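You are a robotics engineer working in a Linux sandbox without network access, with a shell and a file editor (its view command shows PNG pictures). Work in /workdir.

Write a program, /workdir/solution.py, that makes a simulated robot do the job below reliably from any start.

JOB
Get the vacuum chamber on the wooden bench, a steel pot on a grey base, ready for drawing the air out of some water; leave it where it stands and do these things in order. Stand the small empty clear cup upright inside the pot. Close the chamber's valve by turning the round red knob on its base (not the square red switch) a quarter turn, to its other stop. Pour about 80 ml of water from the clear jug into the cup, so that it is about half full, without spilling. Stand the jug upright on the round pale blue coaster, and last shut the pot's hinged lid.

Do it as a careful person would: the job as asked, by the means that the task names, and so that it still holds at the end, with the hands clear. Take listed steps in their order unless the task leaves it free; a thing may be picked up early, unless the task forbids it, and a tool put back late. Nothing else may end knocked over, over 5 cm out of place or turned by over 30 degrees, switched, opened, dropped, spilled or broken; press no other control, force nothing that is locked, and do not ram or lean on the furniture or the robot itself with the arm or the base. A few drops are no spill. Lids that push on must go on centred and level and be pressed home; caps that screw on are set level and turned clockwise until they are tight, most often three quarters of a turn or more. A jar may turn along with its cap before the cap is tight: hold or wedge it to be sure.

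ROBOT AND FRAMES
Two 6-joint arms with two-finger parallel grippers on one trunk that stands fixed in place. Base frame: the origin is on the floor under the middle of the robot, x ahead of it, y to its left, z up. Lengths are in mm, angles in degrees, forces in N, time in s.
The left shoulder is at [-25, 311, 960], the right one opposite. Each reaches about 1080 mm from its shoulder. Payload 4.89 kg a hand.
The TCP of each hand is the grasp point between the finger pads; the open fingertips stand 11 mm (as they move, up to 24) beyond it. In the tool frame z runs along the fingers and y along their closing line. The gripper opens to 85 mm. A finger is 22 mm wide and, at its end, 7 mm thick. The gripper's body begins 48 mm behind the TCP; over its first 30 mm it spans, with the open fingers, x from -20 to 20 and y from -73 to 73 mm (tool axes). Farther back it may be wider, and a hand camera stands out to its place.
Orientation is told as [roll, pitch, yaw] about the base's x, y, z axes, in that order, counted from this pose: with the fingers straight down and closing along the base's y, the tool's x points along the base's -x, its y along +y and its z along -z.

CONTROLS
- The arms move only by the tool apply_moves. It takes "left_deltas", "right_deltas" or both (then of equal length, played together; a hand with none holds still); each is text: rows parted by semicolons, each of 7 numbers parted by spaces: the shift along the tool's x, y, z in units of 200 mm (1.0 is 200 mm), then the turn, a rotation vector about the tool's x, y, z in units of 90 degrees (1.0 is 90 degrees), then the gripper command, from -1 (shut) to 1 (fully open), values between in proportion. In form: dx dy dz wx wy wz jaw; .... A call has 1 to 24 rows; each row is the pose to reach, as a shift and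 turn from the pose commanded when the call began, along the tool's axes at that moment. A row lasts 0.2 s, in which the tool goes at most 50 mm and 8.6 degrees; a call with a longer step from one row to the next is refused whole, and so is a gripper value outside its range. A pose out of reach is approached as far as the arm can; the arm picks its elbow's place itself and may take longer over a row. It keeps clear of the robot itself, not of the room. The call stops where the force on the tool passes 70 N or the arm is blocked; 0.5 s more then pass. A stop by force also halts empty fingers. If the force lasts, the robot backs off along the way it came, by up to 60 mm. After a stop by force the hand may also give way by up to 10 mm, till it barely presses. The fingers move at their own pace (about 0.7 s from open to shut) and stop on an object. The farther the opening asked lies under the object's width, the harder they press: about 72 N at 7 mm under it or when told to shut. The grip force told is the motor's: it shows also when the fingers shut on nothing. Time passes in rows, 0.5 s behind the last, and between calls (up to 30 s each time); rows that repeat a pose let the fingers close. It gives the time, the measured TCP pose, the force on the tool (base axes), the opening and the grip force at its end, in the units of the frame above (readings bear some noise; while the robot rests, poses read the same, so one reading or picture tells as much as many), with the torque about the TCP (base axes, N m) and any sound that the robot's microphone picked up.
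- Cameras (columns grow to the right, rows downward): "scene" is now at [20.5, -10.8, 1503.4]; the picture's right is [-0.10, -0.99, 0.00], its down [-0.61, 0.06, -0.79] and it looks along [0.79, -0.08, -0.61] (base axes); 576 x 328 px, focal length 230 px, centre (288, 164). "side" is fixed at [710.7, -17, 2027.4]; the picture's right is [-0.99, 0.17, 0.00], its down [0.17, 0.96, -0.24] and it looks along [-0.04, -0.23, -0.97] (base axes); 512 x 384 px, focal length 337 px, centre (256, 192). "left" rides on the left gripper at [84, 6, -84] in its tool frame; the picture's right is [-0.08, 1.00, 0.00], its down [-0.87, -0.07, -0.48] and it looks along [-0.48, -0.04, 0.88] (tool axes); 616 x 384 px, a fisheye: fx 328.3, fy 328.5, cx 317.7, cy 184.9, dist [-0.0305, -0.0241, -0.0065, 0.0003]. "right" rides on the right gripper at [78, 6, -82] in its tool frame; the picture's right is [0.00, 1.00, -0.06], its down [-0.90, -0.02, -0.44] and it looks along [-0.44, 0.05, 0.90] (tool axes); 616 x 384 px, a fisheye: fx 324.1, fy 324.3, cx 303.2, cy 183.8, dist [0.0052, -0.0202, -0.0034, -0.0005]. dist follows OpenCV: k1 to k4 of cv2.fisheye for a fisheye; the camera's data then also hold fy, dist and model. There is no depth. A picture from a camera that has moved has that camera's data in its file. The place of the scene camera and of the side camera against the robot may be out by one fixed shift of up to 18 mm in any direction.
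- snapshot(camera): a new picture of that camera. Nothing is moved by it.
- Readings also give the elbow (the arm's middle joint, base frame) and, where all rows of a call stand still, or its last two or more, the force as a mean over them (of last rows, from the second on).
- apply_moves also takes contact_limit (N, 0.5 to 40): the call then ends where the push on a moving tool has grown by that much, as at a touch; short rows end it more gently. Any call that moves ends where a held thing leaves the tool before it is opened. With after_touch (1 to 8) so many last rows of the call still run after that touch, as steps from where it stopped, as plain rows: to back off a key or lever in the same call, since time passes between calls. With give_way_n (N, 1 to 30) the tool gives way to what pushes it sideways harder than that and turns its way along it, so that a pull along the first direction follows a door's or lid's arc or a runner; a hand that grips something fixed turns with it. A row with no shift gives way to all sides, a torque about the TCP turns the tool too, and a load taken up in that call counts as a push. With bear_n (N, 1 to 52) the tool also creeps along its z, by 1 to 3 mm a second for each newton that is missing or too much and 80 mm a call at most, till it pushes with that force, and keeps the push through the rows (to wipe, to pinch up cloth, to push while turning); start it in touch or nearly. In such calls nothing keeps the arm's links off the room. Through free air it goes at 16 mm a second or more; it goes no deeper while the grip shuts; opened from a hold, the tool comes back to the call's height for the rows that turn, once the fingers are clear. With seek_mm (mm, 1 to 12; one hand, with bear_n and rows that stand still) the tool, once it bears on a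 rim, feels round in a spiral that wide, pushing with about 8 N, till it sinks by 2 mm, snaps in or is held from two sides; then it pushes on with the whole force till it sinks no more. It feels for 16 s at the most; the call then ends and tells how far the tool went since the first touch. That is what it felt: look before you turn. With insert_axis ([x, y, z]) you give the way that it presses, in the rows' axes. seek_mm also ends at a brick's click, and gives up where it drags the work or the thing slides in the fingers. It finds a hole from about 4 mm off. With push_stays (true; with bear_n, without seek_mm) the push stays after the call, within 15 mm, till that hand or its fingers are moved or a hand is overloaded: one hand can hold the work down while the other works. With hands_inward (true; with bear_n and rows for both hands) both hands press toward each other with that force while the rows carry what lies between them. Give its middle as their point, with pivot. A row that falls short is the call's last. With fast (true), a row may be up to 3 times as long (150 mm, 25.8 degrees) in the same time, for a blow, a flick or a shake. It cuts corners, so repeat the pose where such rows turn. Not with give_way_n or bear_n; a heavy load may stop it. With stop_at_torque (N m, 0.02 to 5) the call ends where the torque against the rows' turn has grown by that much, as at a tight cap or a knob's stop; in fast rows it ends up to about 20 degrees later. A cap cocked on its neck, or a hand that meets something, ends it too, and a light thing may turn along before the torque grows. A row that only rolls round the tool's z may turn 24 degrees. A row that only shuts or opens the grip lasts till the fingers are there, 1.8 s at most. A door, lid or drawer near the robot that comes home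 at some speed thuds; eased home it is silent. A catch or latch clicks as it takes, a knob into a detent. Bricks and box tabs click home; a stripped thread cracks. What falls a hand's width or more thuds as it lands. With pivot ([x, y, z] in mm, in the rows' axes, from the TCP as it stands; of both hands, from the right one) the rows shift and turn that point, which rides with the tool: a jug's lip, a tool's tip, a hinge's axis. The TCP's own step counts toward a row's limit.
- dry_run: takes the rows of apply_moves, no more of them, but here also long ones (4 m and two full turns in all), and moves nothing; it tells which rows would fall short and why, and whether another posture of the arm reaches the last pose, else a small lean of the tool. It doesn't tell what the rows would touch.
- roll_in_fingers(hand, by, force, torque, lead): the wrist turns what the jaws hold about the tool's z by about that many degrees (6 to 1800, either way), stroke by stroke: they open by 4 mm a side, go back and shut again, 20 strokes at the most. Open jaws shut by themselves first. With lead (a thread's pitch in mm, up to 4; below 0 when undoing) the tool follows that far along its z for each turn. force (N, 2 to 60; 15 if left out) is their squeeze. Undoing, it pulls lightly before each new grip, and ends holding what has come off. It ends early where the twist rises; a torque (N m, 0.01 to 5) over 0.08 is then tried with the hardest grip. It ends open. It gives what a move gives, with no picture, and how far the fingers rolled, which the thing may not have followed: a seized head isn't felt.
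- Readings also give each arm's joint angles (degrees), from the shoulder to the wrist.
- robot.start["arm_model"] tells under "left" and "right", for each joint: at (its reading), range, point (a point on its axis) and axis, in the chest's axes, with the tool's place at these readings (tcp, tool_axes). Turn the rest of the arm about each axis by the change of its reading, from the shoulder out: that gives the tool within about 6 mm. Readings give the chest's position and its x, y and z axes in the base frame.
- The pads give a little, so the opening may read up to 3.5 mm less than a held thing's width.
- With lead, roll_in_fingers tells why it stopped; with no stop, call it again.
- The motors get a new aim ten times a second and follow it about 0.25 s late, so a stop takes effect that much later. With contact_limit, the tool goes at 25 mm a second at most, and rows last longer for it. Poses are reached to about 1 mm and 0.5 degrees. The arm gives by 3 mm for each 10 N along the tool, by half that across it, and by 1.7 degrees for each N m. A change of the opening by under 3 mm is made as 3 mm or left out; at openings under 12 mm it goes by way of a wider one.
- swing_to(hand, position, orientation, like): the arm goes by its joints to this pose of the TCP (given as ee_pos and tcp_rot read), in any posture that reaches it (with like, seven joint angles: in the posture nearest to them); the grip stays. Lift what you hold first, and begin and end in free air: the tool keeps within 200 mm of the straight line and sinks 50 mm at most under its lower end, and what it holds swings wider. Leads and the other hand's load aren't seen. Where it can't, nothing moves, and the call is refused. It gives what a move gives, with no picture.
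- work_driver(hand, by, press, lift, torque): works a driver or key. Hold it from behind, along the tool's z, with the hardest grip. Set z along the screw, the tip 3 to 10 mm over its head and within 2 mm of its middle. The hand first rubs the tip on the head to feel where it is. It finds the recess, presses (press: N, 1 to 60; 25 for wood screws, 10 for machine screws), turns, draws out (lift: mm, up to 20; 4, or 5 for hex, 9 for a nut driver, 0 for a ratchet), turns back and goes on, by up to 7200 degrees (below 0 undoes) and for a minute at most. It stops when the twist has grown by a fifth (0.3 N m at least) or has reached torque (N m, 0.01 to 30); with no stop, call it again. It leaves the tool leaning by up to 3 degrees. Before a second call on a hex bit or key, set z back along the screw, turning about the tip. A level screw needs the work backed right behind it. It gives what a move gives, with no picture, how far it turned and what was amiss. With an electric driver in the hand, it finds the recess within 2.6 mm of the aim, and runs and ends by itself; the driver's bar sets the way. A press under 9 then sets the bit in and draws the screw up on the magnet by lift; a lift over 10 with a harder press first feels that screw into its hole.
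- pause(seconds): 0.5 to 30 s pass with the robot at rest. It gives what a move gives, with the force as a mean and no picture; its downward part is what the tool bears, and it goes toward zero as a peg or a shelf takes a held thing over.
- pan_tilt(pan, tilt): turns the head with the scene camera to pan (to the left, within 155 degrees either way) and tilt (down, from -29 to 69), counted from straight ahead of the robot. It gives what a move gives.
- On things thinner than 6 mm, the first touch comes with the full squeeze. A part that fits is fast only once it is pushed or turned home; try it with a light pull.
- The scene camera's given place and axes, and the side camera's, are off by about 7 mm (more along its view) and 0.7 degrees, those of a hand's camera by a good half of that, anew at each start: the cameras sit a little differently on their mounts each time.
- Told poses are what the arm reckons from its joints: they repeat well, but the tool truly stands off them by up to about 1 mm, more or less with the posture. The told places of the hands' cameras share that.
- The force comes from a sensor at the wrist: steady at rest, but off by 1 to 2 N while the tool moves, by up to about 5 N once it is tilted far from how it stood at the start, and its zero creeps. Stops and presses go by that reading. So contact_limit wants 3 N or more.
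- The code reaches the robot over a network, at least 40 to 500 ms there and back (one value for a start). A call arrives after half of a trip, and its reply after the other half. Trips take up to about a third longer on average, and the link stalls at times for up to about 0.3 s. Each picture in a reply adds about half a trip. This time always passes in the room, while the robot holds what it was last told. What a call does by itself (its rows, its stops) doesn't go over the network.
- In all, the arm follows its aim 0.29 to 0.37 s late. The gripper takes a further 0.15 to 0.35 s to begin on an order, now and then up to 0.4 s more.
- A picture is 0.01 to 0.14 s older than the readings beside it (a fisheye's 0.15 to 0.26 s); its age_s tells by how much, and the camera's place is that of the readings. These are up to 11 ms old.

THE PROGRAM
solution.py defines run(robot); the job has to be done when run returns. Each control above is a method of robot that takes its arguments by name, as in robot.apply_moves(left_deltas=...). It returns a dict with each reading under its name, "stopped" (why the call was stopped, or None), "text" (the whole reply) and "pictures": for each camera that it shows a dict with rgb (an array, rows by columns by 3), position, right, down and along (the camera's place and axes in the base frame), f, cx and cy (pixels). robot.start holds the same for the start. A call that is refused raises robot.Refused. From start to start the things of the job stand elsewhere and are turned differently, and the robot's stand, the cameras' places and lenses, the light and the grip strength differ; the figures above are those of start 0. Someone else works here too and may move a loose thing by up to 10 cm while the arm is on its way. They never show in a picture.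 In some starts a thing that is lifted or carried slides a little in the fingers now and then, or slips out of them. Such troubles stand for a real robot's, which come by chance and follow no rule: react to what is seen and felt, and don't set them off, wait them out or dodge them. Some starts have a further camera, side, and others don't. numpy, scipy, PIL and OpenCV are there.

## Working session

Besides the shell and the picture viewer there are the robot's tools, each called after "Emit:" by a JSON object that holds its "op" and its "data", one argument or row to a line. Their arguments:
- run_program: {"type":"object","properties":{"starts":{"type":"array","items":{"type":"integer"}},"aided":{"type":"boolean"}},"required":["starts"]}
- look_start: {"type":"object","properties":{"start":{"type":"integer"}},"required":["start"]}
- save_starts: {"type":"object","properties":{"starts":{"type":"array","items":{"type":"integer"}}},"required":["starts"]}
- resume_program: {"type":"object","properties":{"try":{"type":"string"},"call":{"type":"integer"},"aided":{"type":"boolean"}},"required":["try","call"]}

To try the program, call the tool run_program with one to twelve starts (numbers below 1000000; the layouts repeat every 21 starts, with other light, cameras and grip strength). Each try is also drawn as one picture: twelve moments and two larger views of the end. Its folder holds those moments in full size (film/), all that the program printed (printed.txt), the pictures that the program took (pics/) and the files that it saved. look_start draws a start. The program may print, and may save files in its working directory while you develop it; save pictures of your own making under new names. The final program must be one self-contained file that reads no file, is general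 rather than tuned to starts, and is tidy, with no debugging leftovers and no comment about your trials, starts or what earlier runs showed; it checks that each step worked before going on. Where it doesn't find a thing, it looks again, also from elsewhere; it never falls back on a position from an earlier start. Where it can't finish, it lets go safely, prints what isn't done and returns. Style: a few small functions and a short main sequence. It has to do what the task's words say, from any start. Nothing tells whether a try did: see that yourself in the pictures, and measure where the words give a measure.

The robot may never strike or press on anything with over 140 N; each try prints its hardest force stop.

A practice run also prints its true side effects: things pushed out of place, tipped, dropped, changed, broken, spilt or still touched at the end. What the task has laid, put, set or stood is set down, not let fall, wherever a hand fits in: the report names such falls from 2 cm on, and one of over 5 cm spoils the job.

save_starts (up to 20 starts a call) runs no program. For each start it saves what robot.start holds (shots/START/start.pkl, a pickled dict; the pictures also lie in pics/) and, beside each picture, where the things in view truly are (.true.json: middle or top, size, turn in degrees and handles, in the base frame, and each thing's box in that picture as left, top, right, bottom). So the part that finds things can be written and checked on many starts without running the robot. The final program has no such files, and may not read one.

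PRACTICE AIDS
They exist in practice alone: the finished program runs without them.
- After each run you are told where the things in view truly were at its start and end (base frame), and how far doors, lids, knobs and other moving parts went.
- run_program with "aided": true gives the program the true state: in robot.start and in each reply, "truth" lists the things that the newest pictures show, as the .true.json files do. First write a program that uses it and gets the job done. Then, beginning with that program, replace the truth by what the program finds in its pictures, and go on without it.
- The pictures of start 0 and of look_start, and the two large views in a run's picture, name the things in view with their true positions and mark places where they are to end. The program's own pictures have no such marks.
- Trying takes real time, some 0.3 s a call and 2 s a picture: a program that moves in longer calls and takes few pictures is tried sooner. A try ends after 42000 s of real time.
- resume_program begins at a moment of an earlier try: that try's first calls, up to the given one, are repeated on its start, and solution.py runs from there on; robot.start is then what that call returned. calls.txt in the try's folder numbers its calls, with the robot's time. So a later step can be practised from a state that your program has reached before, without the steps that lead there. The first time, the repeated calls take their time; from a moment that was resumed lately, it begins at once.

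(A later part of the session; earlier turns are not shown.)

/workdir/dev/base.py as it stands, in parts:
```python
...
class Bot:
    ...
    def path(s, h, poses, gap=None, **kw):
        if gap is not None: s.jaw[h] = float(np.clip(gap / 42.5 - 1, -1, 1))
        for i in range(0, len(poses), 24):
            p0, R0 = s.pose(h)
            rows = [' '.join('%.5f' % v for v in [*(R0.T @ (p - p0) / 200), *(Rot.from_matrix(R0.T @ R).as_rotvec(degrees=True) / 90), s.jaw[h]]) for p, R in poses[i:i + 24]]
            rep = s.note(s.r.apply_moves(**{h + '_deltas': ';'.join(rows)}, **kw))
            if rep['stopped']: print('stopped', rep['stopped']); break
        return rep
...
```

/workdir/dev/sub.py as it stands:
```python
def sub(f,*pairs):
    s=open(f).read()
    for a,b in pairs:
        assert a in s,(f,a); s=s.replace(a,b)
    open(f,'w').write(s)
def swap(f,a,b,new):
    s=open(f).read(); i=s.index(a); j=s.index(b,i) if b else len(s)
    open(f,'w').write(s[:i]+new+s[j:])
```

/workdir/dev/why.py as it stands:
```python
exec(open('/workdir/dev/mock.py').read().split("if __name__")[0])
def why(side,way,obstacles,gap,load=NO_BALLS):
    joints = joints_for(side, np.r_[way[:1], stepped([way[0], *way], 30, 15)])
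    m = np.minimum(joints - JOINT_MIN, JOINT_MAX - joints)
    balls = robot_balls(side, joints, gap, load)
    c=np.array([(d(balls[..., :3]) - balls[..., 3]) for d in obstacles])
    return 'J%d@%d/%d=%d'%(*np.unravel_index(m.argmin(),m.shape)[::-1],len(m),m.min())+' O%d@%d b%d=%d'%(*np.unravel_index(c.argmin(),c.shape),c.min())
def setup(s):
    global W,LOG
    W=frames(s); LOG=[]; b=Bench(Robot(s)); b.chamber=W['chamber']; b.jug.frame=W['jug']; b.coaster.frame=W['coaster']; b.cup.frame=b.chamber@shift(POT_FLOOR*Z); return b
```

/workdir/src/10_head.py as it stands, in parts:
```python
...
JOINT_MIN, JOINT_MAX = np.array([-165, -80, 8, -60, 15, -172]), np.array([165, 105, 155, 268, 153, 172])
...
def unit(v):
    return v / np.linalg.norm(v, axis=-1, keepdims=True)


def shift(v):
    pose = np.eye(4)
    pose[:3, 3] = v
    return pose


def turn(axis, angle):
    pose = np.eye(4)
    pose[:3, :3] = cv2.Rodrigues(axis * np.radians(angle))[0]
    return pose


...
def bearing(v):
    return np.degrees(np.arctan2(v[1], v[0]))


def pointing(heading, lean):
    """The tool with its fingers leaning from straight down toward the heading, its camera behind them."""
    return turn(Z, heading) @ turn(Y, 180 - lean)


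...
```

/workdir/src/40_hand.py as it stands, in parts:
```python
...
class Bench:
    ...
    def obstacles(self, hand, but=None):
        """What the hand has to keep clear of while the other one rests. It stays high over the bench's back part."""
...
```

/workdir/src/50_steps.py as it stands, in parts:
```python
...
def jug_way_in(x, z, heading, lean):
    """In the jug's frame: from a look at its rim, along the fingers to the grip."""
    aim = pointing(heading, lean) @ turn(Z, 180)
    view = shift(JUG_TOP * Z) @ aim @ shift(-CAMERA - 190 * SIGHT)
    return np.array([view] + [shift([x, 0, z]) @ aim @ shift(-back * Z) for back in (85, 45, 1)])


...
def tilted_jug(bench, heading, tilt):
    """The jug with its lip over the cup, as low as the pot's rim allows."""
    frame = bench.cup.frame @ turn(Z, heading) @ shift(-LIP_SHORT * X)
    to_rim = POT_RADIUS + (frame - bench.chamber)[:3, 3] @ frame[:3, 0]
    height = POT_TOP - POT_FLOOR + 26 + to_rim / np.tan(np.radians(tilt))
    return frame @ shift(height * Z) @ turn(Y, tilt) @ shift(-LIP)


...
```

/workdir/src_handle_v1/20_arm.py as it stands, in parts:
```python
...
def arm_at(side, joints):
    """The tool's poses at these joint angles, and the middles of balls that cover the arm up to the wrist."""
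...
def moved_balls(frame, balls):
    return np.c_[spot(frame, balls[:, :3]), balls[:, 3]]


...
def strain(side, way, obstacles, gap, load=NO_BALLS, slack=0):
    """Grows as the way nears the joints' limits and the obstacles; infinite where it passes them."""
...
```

View /workdir/start0/pics/000_scene.png

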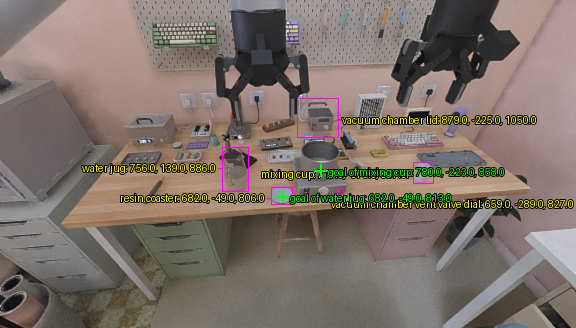

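```bash
cd /workdir && cat > dev/f6.py <<'EOF'
exec(open('/workdir/dev/why.py').read())
FLIP=1
_jf=joints_for
def joints_for(side,poses):
    j=_jf(side,poses)
    if FLIP<0:
        j[:,3]=(j[:,3]+180+76)%360-76; j[:,4]*=-1; j[:,5]=j[:,5]%360-180
    return j
def setflip(f):
    global FLIP,JOINT_MIN,JOINT_MAX
    FLIP=f; JOINT_MIN=np.array([-165,-80,8,-60,15 if f>0 else -153,-172]); JOINT_MAX=np.array([165,105,158,268,153 if f>0 else -15,172])
def rng(v):
    if not v: return '-'
    out=[];a=v[0]
    for p,q in zip(v,v[1:]+[None]):
        if q is None or q-p>10: out.append(f'{a}..{p}'); a=q
    return ','.join(out)
if __name__=='__main__':
  setflip(-1); P=np.array([shift([600,200,950])@pointing(20,70)@turn(Z,180)]); print(np.abs(arm_at(-1,joints_for(-1,P))[0]-P).max(),joints_for(-1,P).round())
  for s in eval(sys.argv[1]):
    setflip(1); b=setup(s); print(s,'pot',b.chamber[:2,3].round(),round(bearing(b.chamber[:,0])),'coaster',(np.linalg.inv(b.chamber)@b.coaster.frame)[:2,3].round(),'jug',(np.linalg.inv(b.chamber)@b.jug.frame)[:2,3].round(),round(bearing((np.linalg.inv(b.chamber)@b.jug.frame)[:,0])))
    for hand in b.hands:
      O=b.obstacles(hand,b.jug)
      for f,lean in eval(sys.argv[2]):
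        setflip(f); out=''
        for sg in (90,-90):
          g=(0,117.5,sg,lean)
          w=jug_way_in(*g); load=moved_balls(np.linalg.inv(w[-1]),b.jug.balls)
          at=lambda F,a: shift(F[:3,3])@turn(Z,bearing(b.chamber[:,0])+a-g[2])
          if sg>0:
            G=[a for a in range(-180,180,10) if strain(hand.side,at(b.jug.frame,a)@w,O,85)<np.inf]
            if not G: break
            C=[a for a in range(-180,180,10) if strain(hand.side,at(b.coaster.frame,a)@shift(8*Z)@w,O,85)<np.inf]
            out+=f'grip {rng(G)} coaster {rng(C)}'
          hs=[h+sg for h in range(-110,111,10) if strain(hand.side,np.array([tilted_jug(b,h,t) for t in (45,60,78)])@w[-1],O,85,load)<np.inf]
          out+=f" pour{'+-'[sg<0]} {rng(hs)}"
        if out: print(f"   {hand.name[0]} flip{f} lean{lean}: {out}",flush=True)
EOF
(python3 dev/f6.py "range(0,21,2)" "[(1,70),(-1,70)]" > dev/o1.txt 2>&1 & python3 dev/f6.py "range(1,21,2)" "[(1,70),(-1,70)]" > dev/o2.txt 2>&1; wait); cat dev/o1.txt dev/o2.txt
```

```text
178.00299319462522 [[  25.   34.  125.   43. -131.   19.]]
0 pot [ 780. -223.] -1 coaster [-101.  172.] jug [-11. 358.] -11
   l flip1 lean70: grip -100..-30,10..30 coaster -110..-50,-10..20 pour+ -20..0 pour- -70..0
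   l flip-1 lean70: grip -110..-100 coaster -120..-120,-90..-90 pour+ - pour- -
   r flip1 lean70: grip -20..10,50..50 coaster -20..0,40..70 pour+ -20..40,80..100 pour- -20..20
2 pot [740.  16.] 2 coaster [-23. 173.] jug [-75. 329.] -38
   l flip1 lean70: grip -110..-20,20..40 coaster -100..-30,10..30 pour+ -20..0 pour- -60..20
   l flip-1 lean70: grip -120..-90 coaster -110..-100,-70..-70 pour+ - pour- -110..-100
   r flip1 lean70: grip -10..20,60..60 coaster -10..10 pour+ -20..60,90..100 pour- -10..20
4 pot [531. -77.] -3 coaster [-21. 235.] jug [ 15. 461.] 40
   l flip1 lean70: grip -90..-30,30..50 coaster -100..-50,10..20 pour+ -20..-10,50..60 pour- -70..10
   l flip-1 lean70: grip -100..-80 coaster -110..-100 pour+ 200..200 pour- -150..-130,-110..-100
   r flip1 lean70: grip 20..30 coaster 0..20 pour+ -10..60,90..100 pour- -80..-60,10..20
6 pot [719. 419.] 52 coaster [-96. 172.] jug [-40. 306.] -104
   l flip1 lean70: grip -100..-70,10..10 coaster -110..-90,-10..0 pour+ -20..-20,40..60 pour- -70..0
   l flip-1 lean70: grip -110..-100 coaster -130..-120 pour+ 190..200 pour- -170..-130,-110..-110
   r flip1 lean70: grip 30..30 coaster -20..-20,20..70 pour+ - pour- -
8 pot [427.  16.] 6 coaster [-82. 200.] jug [ 20. 336.] -103
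   l flip1 lean70: grip -90..-60 coaster -110..-90 pour+ -20..-20,40..80 pour- -70..0
   l flip-1 lean70: grip -100..-70 coaster -120..-90 pour+ 150..200 pour- -180..-130,-110..-100
   r flip1 lean70: grip 30..30 coaster 30..30,70..70 pour+ -10..60,90..100 pour- -80..-50,10..20
10 pot [526.  71.] 2 coaster [-44. 181.] jug [-55. 356.] 99
   l flip1 lean70: grip -100..-40,40..40 coaster -100..-60,10..20 pour+ -20..-10,60..80 pour- -90..-90,-60..20
   l flip-1 lean70: grip -110..-70 coaster -110..-100 pour+ 160..200 pour- -170..-130,-110..-90
12 pot [808. 149.] 43 coaster [-42. 209.] jug [-63. 442.] -88
   l flip1 lean70: grip -100..-80,0..0,80..100 coaster -100..-60,-30..-10 pour+ - pour- -80..-10
   l flip-1 lean70: grip -120..-110 coaster -100..-100 pour+ - pour- -140..-130
   r flip1 lean70: grip 40..90 coaster -50..-20,20..60 pour+ -20..20 pour- -40..20
   r flip-1 lean70: grip 80..80 coaster - pour+ - pour- -
14 pot [373.   2.] 2 coaster [-109.  235.] jug [ 27. 400.] -89
   l flip1 lean70: grip -90..-50 coaster -110..-90,70..90 pour+ 40..80 pour- -70..0
   l flip-1 lean70: grip -100..-50 coaster -130..-100 pour+ 140..200 pour- -180..-130,-110..-100
16 pot [597.  63.] 1 coaster [-107.  181.] jug [-113.  359.] -168
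   l flip1 lean70: grip -110..-40,40..40 coaster -110..-60,10..20 pour+ -20..0,60..80 pour- -90..-90,-50..20
   l flip-1 lean70: grip -120..-70 coaster -130..-100 pour+ 200..200 pour- -150..-130,-110..-90
18 pot [762.  60.] -1 coaster [-108.  163.] jug [-71. 386.] 56
   l flip1 lean70: grip -110..0,30..50 coaster -110..-20,10..30 pour+ -20..10 pour- -90..-90,-50..20
   l flip-1 lean70: grip -110..-80 coaster -130..-100 pour+ - pour- -110..-90
20 pot [541.  17.] 0 coaster [-107.  179.] jug [-41. 447.] -45
   l flip1 lean70: grip -100..-30,40..50 coaster -110..-70,10..10 pour+ -20..-10,60..80 pour- -90..-90,-60..10
   l flip-1 lean70: grip -110..-70 coaster -130..-100 pour+ 190..200 pour- -170..-130,-110..-100
178.00299319462522 [[  25.   34.  125.   43. -131.   19.]]
1 pot [ 743. -194.] 2 coaster [-102.  223.] jug [-59. 491.] 0
   l flip1 lean70: grip -100..-20,20..40 coaster -110..-50,-10..20 pour+ -20..-10 pour- -70..10
   l flip-1 lean70: grip -120..-90,-60..-60 coaster -130..-120 pour+ - pour- -
   r flip1 lean70: grip -10..20,60..70 coaster -20..0,50..80 pour+ -20..40,80..100 pour- -80..-80,-20..20
3 pot [519.  53.] 2 coaster [-73. 266.] jug [-71. 415.] 158
   l flip1 lean70: grip -110..-40,50..50 coaster -110..-60 pour+ -20..-10,50..80 pour- -90..-90,-60..10
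   l flip-1 lean70: grip -110..-60 coaster -120..-80 pour+ 160..200 pour- -170..-130,-110..-90
5 pot [513. -72.] -5 coaster [-107.  380.] jug [-17. 190.] -52
   l flip1 lean70: grip -100..-50,0..20 coaster -110..-50,110..110 pour+ -20..-10,50..60 pour- -60..10
   l flip-1 lean70: grip -110..-110 coaster -120..-70 pour+ 200..200 pour- -150..-130,-110..-100
   r flip1 lean70: grip 0..20 coaster 30..40 pour+ -10..60,90..100 pour- -80..-50,10..20
7 pot [757. -83.] 3 coaster [-110.  235.] jug [ 21. 425.] -88
   l flip1 lean70: grip -90..-20,20..40 coaster -110..-40,0..20 pour+ -20..0 pour- -70..20
   l flip-1 lean70: grip -100..-90,-60..-60 coaster -130..-110 pour+ - pour- -100..-100
   r flip1 lean70: grip 10..10 coaster -10..10,50..90 pour+ -20..50,80..100 pour- -10..20
9 pot [695.  57.] 2 coaster [-101.  194.] jug [-14. 319.] -87
   l flip1 lean70: grip -100..-10,30..40 coaster -110..-30,10..30 pour+ -20..0,60..60 pour- -90..-90,-60..20
   l flip-1 lean70: grip -110..-90 coaster -130..-100,-60..-60 pour+ - pour- -130..-130,-110..-90
   r flip1 lean70: grip 0..20 coaster -10..20,60..80 pour+ -20..60,100..100 pour- 0..20
11 pot [830. 121.] 40 coaster [-88. 184.] jug [-89. 443.] -176
   l flip1 lean70: grip -110..-80,0..0,80..100 coaster -110..-70,-30..-10 pour+ -20..-20 pour- -80..-10
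   l flip-1 lean70: grip -120..-110 coaster - pour+ - pour- -130..-130
   r flip1 lean70: grip 40..90 coaster -50..-20,20..70 pour+ -20..30 pour- -40..20
13 pot [584. -92.] -2 coaster [-100.  225.] jug [  5. 484.] -116
   l flip1 lean70: grip -90..-20,30..50 coaster -110..-60,0..20 pour+ -20..-10,50..50 pour- -70..10
   l flip-1 lean70: grip -100..-80 coaster -130..-110 pour+ - pour- -140..-130,-110..-100
   r flip1 lean70: grip 0..30 coaster 0..20,60..80 pour+ -20..50,90..100 pour- -80..-60,0..20
15 pot [503. 424.] 39 coaster [-52. 206.] jug [-91. 480.] 149
   l flip1 lean70: grip -110..-20 coaster -100..-50 pour+ -20..-10,50..90 pour- -90..-70,-20..10
   l flip-1 lean70: grip -60..-20 coaster -110..-50 pour+ 130..200 pour- -160..-70
17 pot [384.  30.] 2 coaster [-100.  214.] jug [-63. 441.] -94
   l flip1 lean70: grip -100..-40 coaster -110..-90,80..80 pour+ 40..80 pour- -60..0
19 pot [792. -19.] 2 coaster [-106.  236.] jug [ 23. 394.] -85
   l flip1 lean70: grip -90..-20,30..50 coaster -110..-30,10..30 pour+ -20..0 pour- -60..20
   l flip-1 lean70: grip -100..-90,-60..-60 coaster -130..-100,-70..-70 pour+ - pour- -100..-100
```

```bash
cd /workdir && python3 - <<'EOF'
import sys; sys.path.insert(0,'dev')
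from sub import *
swap('dev/f6.py','_jf=joints_for','def setflip','''_s=open('/workdir/src/20_arm.py').read(); _s=_s[_s.index('def joints_for'):_s.index('def arm_at')]
_s=_s.replace('link = unit(','link = FLIP * unit(').replace('bend = np.arccos','bend = FLIP * np.arccos').replace('lift + elbow + pitch,','(lift + elbow + pitch + 1.33) % (2*np.pi) - 1.33,')
exec(_s)
''')
EOF
(python3 dev/f6.py "range(0,21,2)" "[(-1,70),(-1,85)]" > dev/o1.txt 2>&1 & python3 dev/f6.py "range(1,21,2)" "[(-1,70),(-1,85)]" > dev/o2.txt 2>&1; wait); cat dev/o1.txt dev/o2.txt
```

```text
1.6653345369377348e-16 [[  25.   21.  106.   10. -131.   19.]]
0 pot [ 780. -223.] -1 coaster [-101.  172.] jug [-11. 358.] -11
   l flip-1 lean70: grip -70..20 coaster -80..10 pour+ -20..-20 pour- -60..-30
   l flip-1 lean85: grip -50..20 coaster -70..10 pour+ -20..10 pour- -80..-20
   r flip-1 lean70: grip 0..70 coaster -10..70 pour+ -20..40,80..100 pour- -20..20
   r flip-1 lean85: grip 0..60 coaster -10..60 pour+ -20..50,90..110 pour- -30..20
2 pot [740.  16.] 2 coaster [-23. 173.] jug [-75. 329.] -38
   l flip-1 lean70: grip -100..-90,-50..30 coaster -70..20 pour+ -20..0 pour- -60..20
   l flip-1 lean85: grip -30..30 coaster -50..20 pour+ -20..20 pour- -110..-110,-70..10
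   r flip-1 lean70: grip 20..70 coaster 0..30 pour+ -20..60,90..100 pour- -10..20
   r flip-1 lean85: grip 10..70 coaster 0..30 pour+ -10..70,110..110 pour- -20..20
4 pot [531. -77.] -3 coaster [-21. 235.] jug [ 15. 461.] 40
   l flip-1 lean70: grip -30..40 coaster -60..10 pour+ -20..-10 pour- -70..20
   l flip-1 lean85: grip -10..40 coaster -40..10 pour+ -20..10 pour- -80..-10
   r flip-1 lean70: grip 30..60 coaster 20..60 pour+ -20..60,100..100 pour- 0..20
   r flip-1 lean85: grip 30..70 coaster 10..50 pour+ 0..70,100..110 pour- -10..20
6 pot [719. 419.] 52 coaster [-96. 172.] jug [-40. 306.] -104
   l flip-1 lean70: grip -20..0 coaster -70..-10 pour+ -20..-20 pour- -70..20
   l flip-1 lean85: grip 0..0 coaster -30..-10 pour+ -20..0 pour- -90..-10
8 pot [427.  16.] 6 coaster [-82. 200.] jug [ 20. 336.] -103
   l flip-1 lean70: grip 10..10 coaster -20..-20 pour+ -20..-20 pour- -70..10
   r flip-1 lean70: grip 40..60 coaster 20..70 pour+ -20..60,100..100 pour- 10..20
   r flip-1 lean85: grip 30..60 coaster 40..60 pour+ 10..70,110..110 pour- 0..20
10 pot [526.  71.] 2 coaster [-44. 181.] jug [-55. 356.] 99
   l flip-1 lean70: grip -100..-100,20..30 coaster -50..-40,-20..10 pour+ -20..0 pour- -60..20
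   l flip-1 lean85: grip 30..30 coaster 0..10 pour+ -20..10 pour- -110..-100,-70..0
   r flip-1 lean70: grip 40..80 coaster 20..40 pour+ -20..70,100..100 pour- 10..20
   r flip-1 lean85: grip 40..70 coaster 20..40 pour+ 0..80 pour- 0..20
12 pot [808. 149.] 43 coaster [-42. 209.] jug [-63. 442.] -88
   l flip-1 lean70: grip -20..-10 coaster -80..-20 pour+ - pour- -90..0
   l flip-1 lean85: grip -10..-10 coaster -80..-20 pour+ -20..-10 pour- -100..-20
   r flip-1 lean70: grip 0..50 coaster -30..50 pour+ -20..20 pour- -40..20
   r flip-1 lean85: grip 0..60 coaster -40..50 pour+ -20..40 pour- -60..20
14 pot [373.   2.] 2 coaster [-109.  235.] jug [ 27. 400.] -89
   l flip-1 lean70: grip 20..20 coaster - pour+ -20..-20 pour- -70..10
   r flip-1 lean70: grip 50..60 coaster 50..90 pour+ -10..60 pour- 20..20
   r flip-1 lean85: grip 50..60 coaster 60..80 pour+ 10..80,110..110 pour- 0..20
16 pot [597.  63.] 1 coaster [-107.  181.] jug [-113.  359.] -168
   l flip-1 lean70: grip -110..-100,20..30 coaster -110..-110,-50..10 pour+ -20..0 pour- -50..20
   l flip-1 lean85: grip 30..30 coaster 0..10 pour+ -20..10 pour- -110..-100,-70..0
   r flip-1 lean70: grip 40..90 coaster 20..70 pour+ -20..60,100..100 pour- 0..20
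   r flip-1 lean85: grip 40..80 coaster 20..70 pour+ 0..80,110..110 pour- -10..20
18 pot [762.  60.] -1 coaster [-108.  163.] jug [-71. 386.] 56
   l flip-1 lean70: grip -90..-80,-40..40 coaster -100..-100,-60..20 pour+ -20..10 pour- -50..20
   l flip-1 lean85: grip -20..50 coaster -40..20 pour+ -20..20 pour- -110..-100,-70..10
20 pot [541.  17.] 0 coaster [-107.  179.] jug [-41. 447.] -45
   l flip-1 lean70: grip -100..-80,-10..-10,10..40 coaster -20..0 pour+ -20..0 pour- -60..20
   l flip-1 lean85: grip 30..40 coaster -10..0 pour+ -20..10 pour- -110..-110,-70..0
   r flip-1 lean70: grip 50..80 coaster 20..70 pour+ -20..60,100..100 pour- 10..20
   r flip-1 lean85: grip 40..80 coaster 20..70 pour+ 0..80,110..110 pour- -10..20
1.6653345369377348e-16 [[  25.   21.  106.   10. -131.   19.]]
1 pot [ 743. -194.] 2 coaster [-102.  223.] jug [-59. 491.] 0
   l flip-1 lean70: grip -90..-90,-50..30 coaster -80..0 pour+ -20..-10 pour- -70..-10
   l flip-1 lean85: grip -40..30 coaster -70..10 pour+ -20..10 pour- -90..-10
   r flip-1 lean70: grip 10..80 coaster 0..80 pour+ -20..40,80..100 pour- -20..20
   r flip-1 lean85: grip 0..90 coaster 0..70 pour+ -20..50,90..110 pour- -30..20
3 pot [519.  53.] 2 coaster [-73. 266.] jug [-71. 415.] 158
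   l flip-1 lean70: grip -100..-100,30..40 coaster 0..20 pour+ -20..-10 pour- -60..20
   l flip-1 lean85: grip 40..40 coaster 20..20 pour+ -20..10 pour- -110..-110,-70..0
   r flip-1 lean70: grip 50..80 coaster 30..80 pour+ -20..60,100..100 pour- 10..20
   r flip-1 lean85: grip 50..80 coaster 30..70 pour+ 0..80,110..110 pour- -10..20
5 pot [513. -72.] -5 coaster [-107.  380.] jug [-17. 190.] -52
   l flip-1 lean70: grip -60..10 coaster -110..-100,0..20 pour+ -20..-10 pour- -60..20
   l flip-1 lean85: grip -40..10 coaster 20..20 pour+ -20..10 pour- -80..0
   r flip-1 lean70: grip 20..40 coaster 40..90 pour+ -20..60,100..100 pour- 10..20
   r flip-1 lean85: grip 10..40 coaster 40..80 pour+ 0..70,110..110 pour- -10..20
7 pot [757. -83.] 3 coaster [-110.  235.] jug [ 21. 425.] -88
   l flip-1 lean70: grip -50..30 coaster -70..10 pour+ -20..0 pour- -70..10
   l flip-1 lean85: grip -40..30 coaster -50..10 pour+ -20..10 pour- -80..0
   r flip-1 lean85: grip 30..60 coaster 0..80 pour+ -20..60,100..110 pour- -30..20
9 pot [695.  57.] 2 coaster [-101.  194.] jug [-14. 319.] -87
   l flip-1 lean70: grip -90..-90,-50..30 coaster -100..-100,-60..20 pour+ -20..0 pour- -60..20
   l flip-1 lean85: grip -30..40 coaster -30..20 pour+ -20..20 pour- -110..-110,-70..10
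   r flip-1 lean70: grip 40..60 coaster 10..80 pour+ -20..60,100..100 pour- 0..20
   r flip-1 lean85: grip 20..60 coaster 10..70 pour+ -10..70,110..110 pour- -10..20
11 pot [830. 121.] 40 coaster [-88. 184.] jug [-89. 443.] -176
   l flip-1 lean70: grip -20..-10 coaster -90..-20 pour+ -20..-20 pour- -90..-10
   l flip-1 lean85: grip -10..-10 coaster -80..-20 pour+ -20..-10 pour- -100..-20
   r flip-1 lean70: grip 0..60 coaster -30..50 pour+ -20..20 pour- -40..20
   r flip-1 lean85: grip 0..60 coaster -40..50 pour+ -20..40 pour- -60..20
13 pot [584. -92.] -2 coaster [-100.  225.] jug [  5. 484.] -116
   l flip-1 lean70: grip -40..40 coaster -70..10 pour+ -20..-10 pour- -70..20
   l flip-1 lean85: grip -10..40 coaster -40..10 pour+ -20..10 pour- -80..0
   r flip-1 lean70: grip 40..70 coaster 20..80 pour+ -20..50,90..100 pour- 0..20
   r flip-1 lean85: grip 20..70 coaster 10..70 pour+ -10..70,100..110 pour- -10..20
15 pot [503. 424.] 39 coaster [-52. 206.] jug [-91. 480.] 149
   l flip-1 lean70: grip 70..70 coaster - pour+ -20..0 pour- -90..-90,-40..20
17 pot [384.  30.] 2 coaster [-100.  214.] jug [-63. 441.] -94
   r flip-1 lean70: grip 80..80 coaster 50..80 pour+ -10..70 pour- 20..20
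   r flip-1 lean85: grip 80..80 coaster 50..70 pour+ 10..80,110..110 pour- 0..20
19 pot [792. -19.] 2 coaster [-106.  236.] jug [ 23. 394.] -85
   l flip-1 lean70: grip -50..40 coaster -100..-100,-60..20 pour+ -20..0 pour- -60..10
   l flip-1 lean85: grip -40..40 coaster -50..20 pour+ -20..20 pour- -70..10
```

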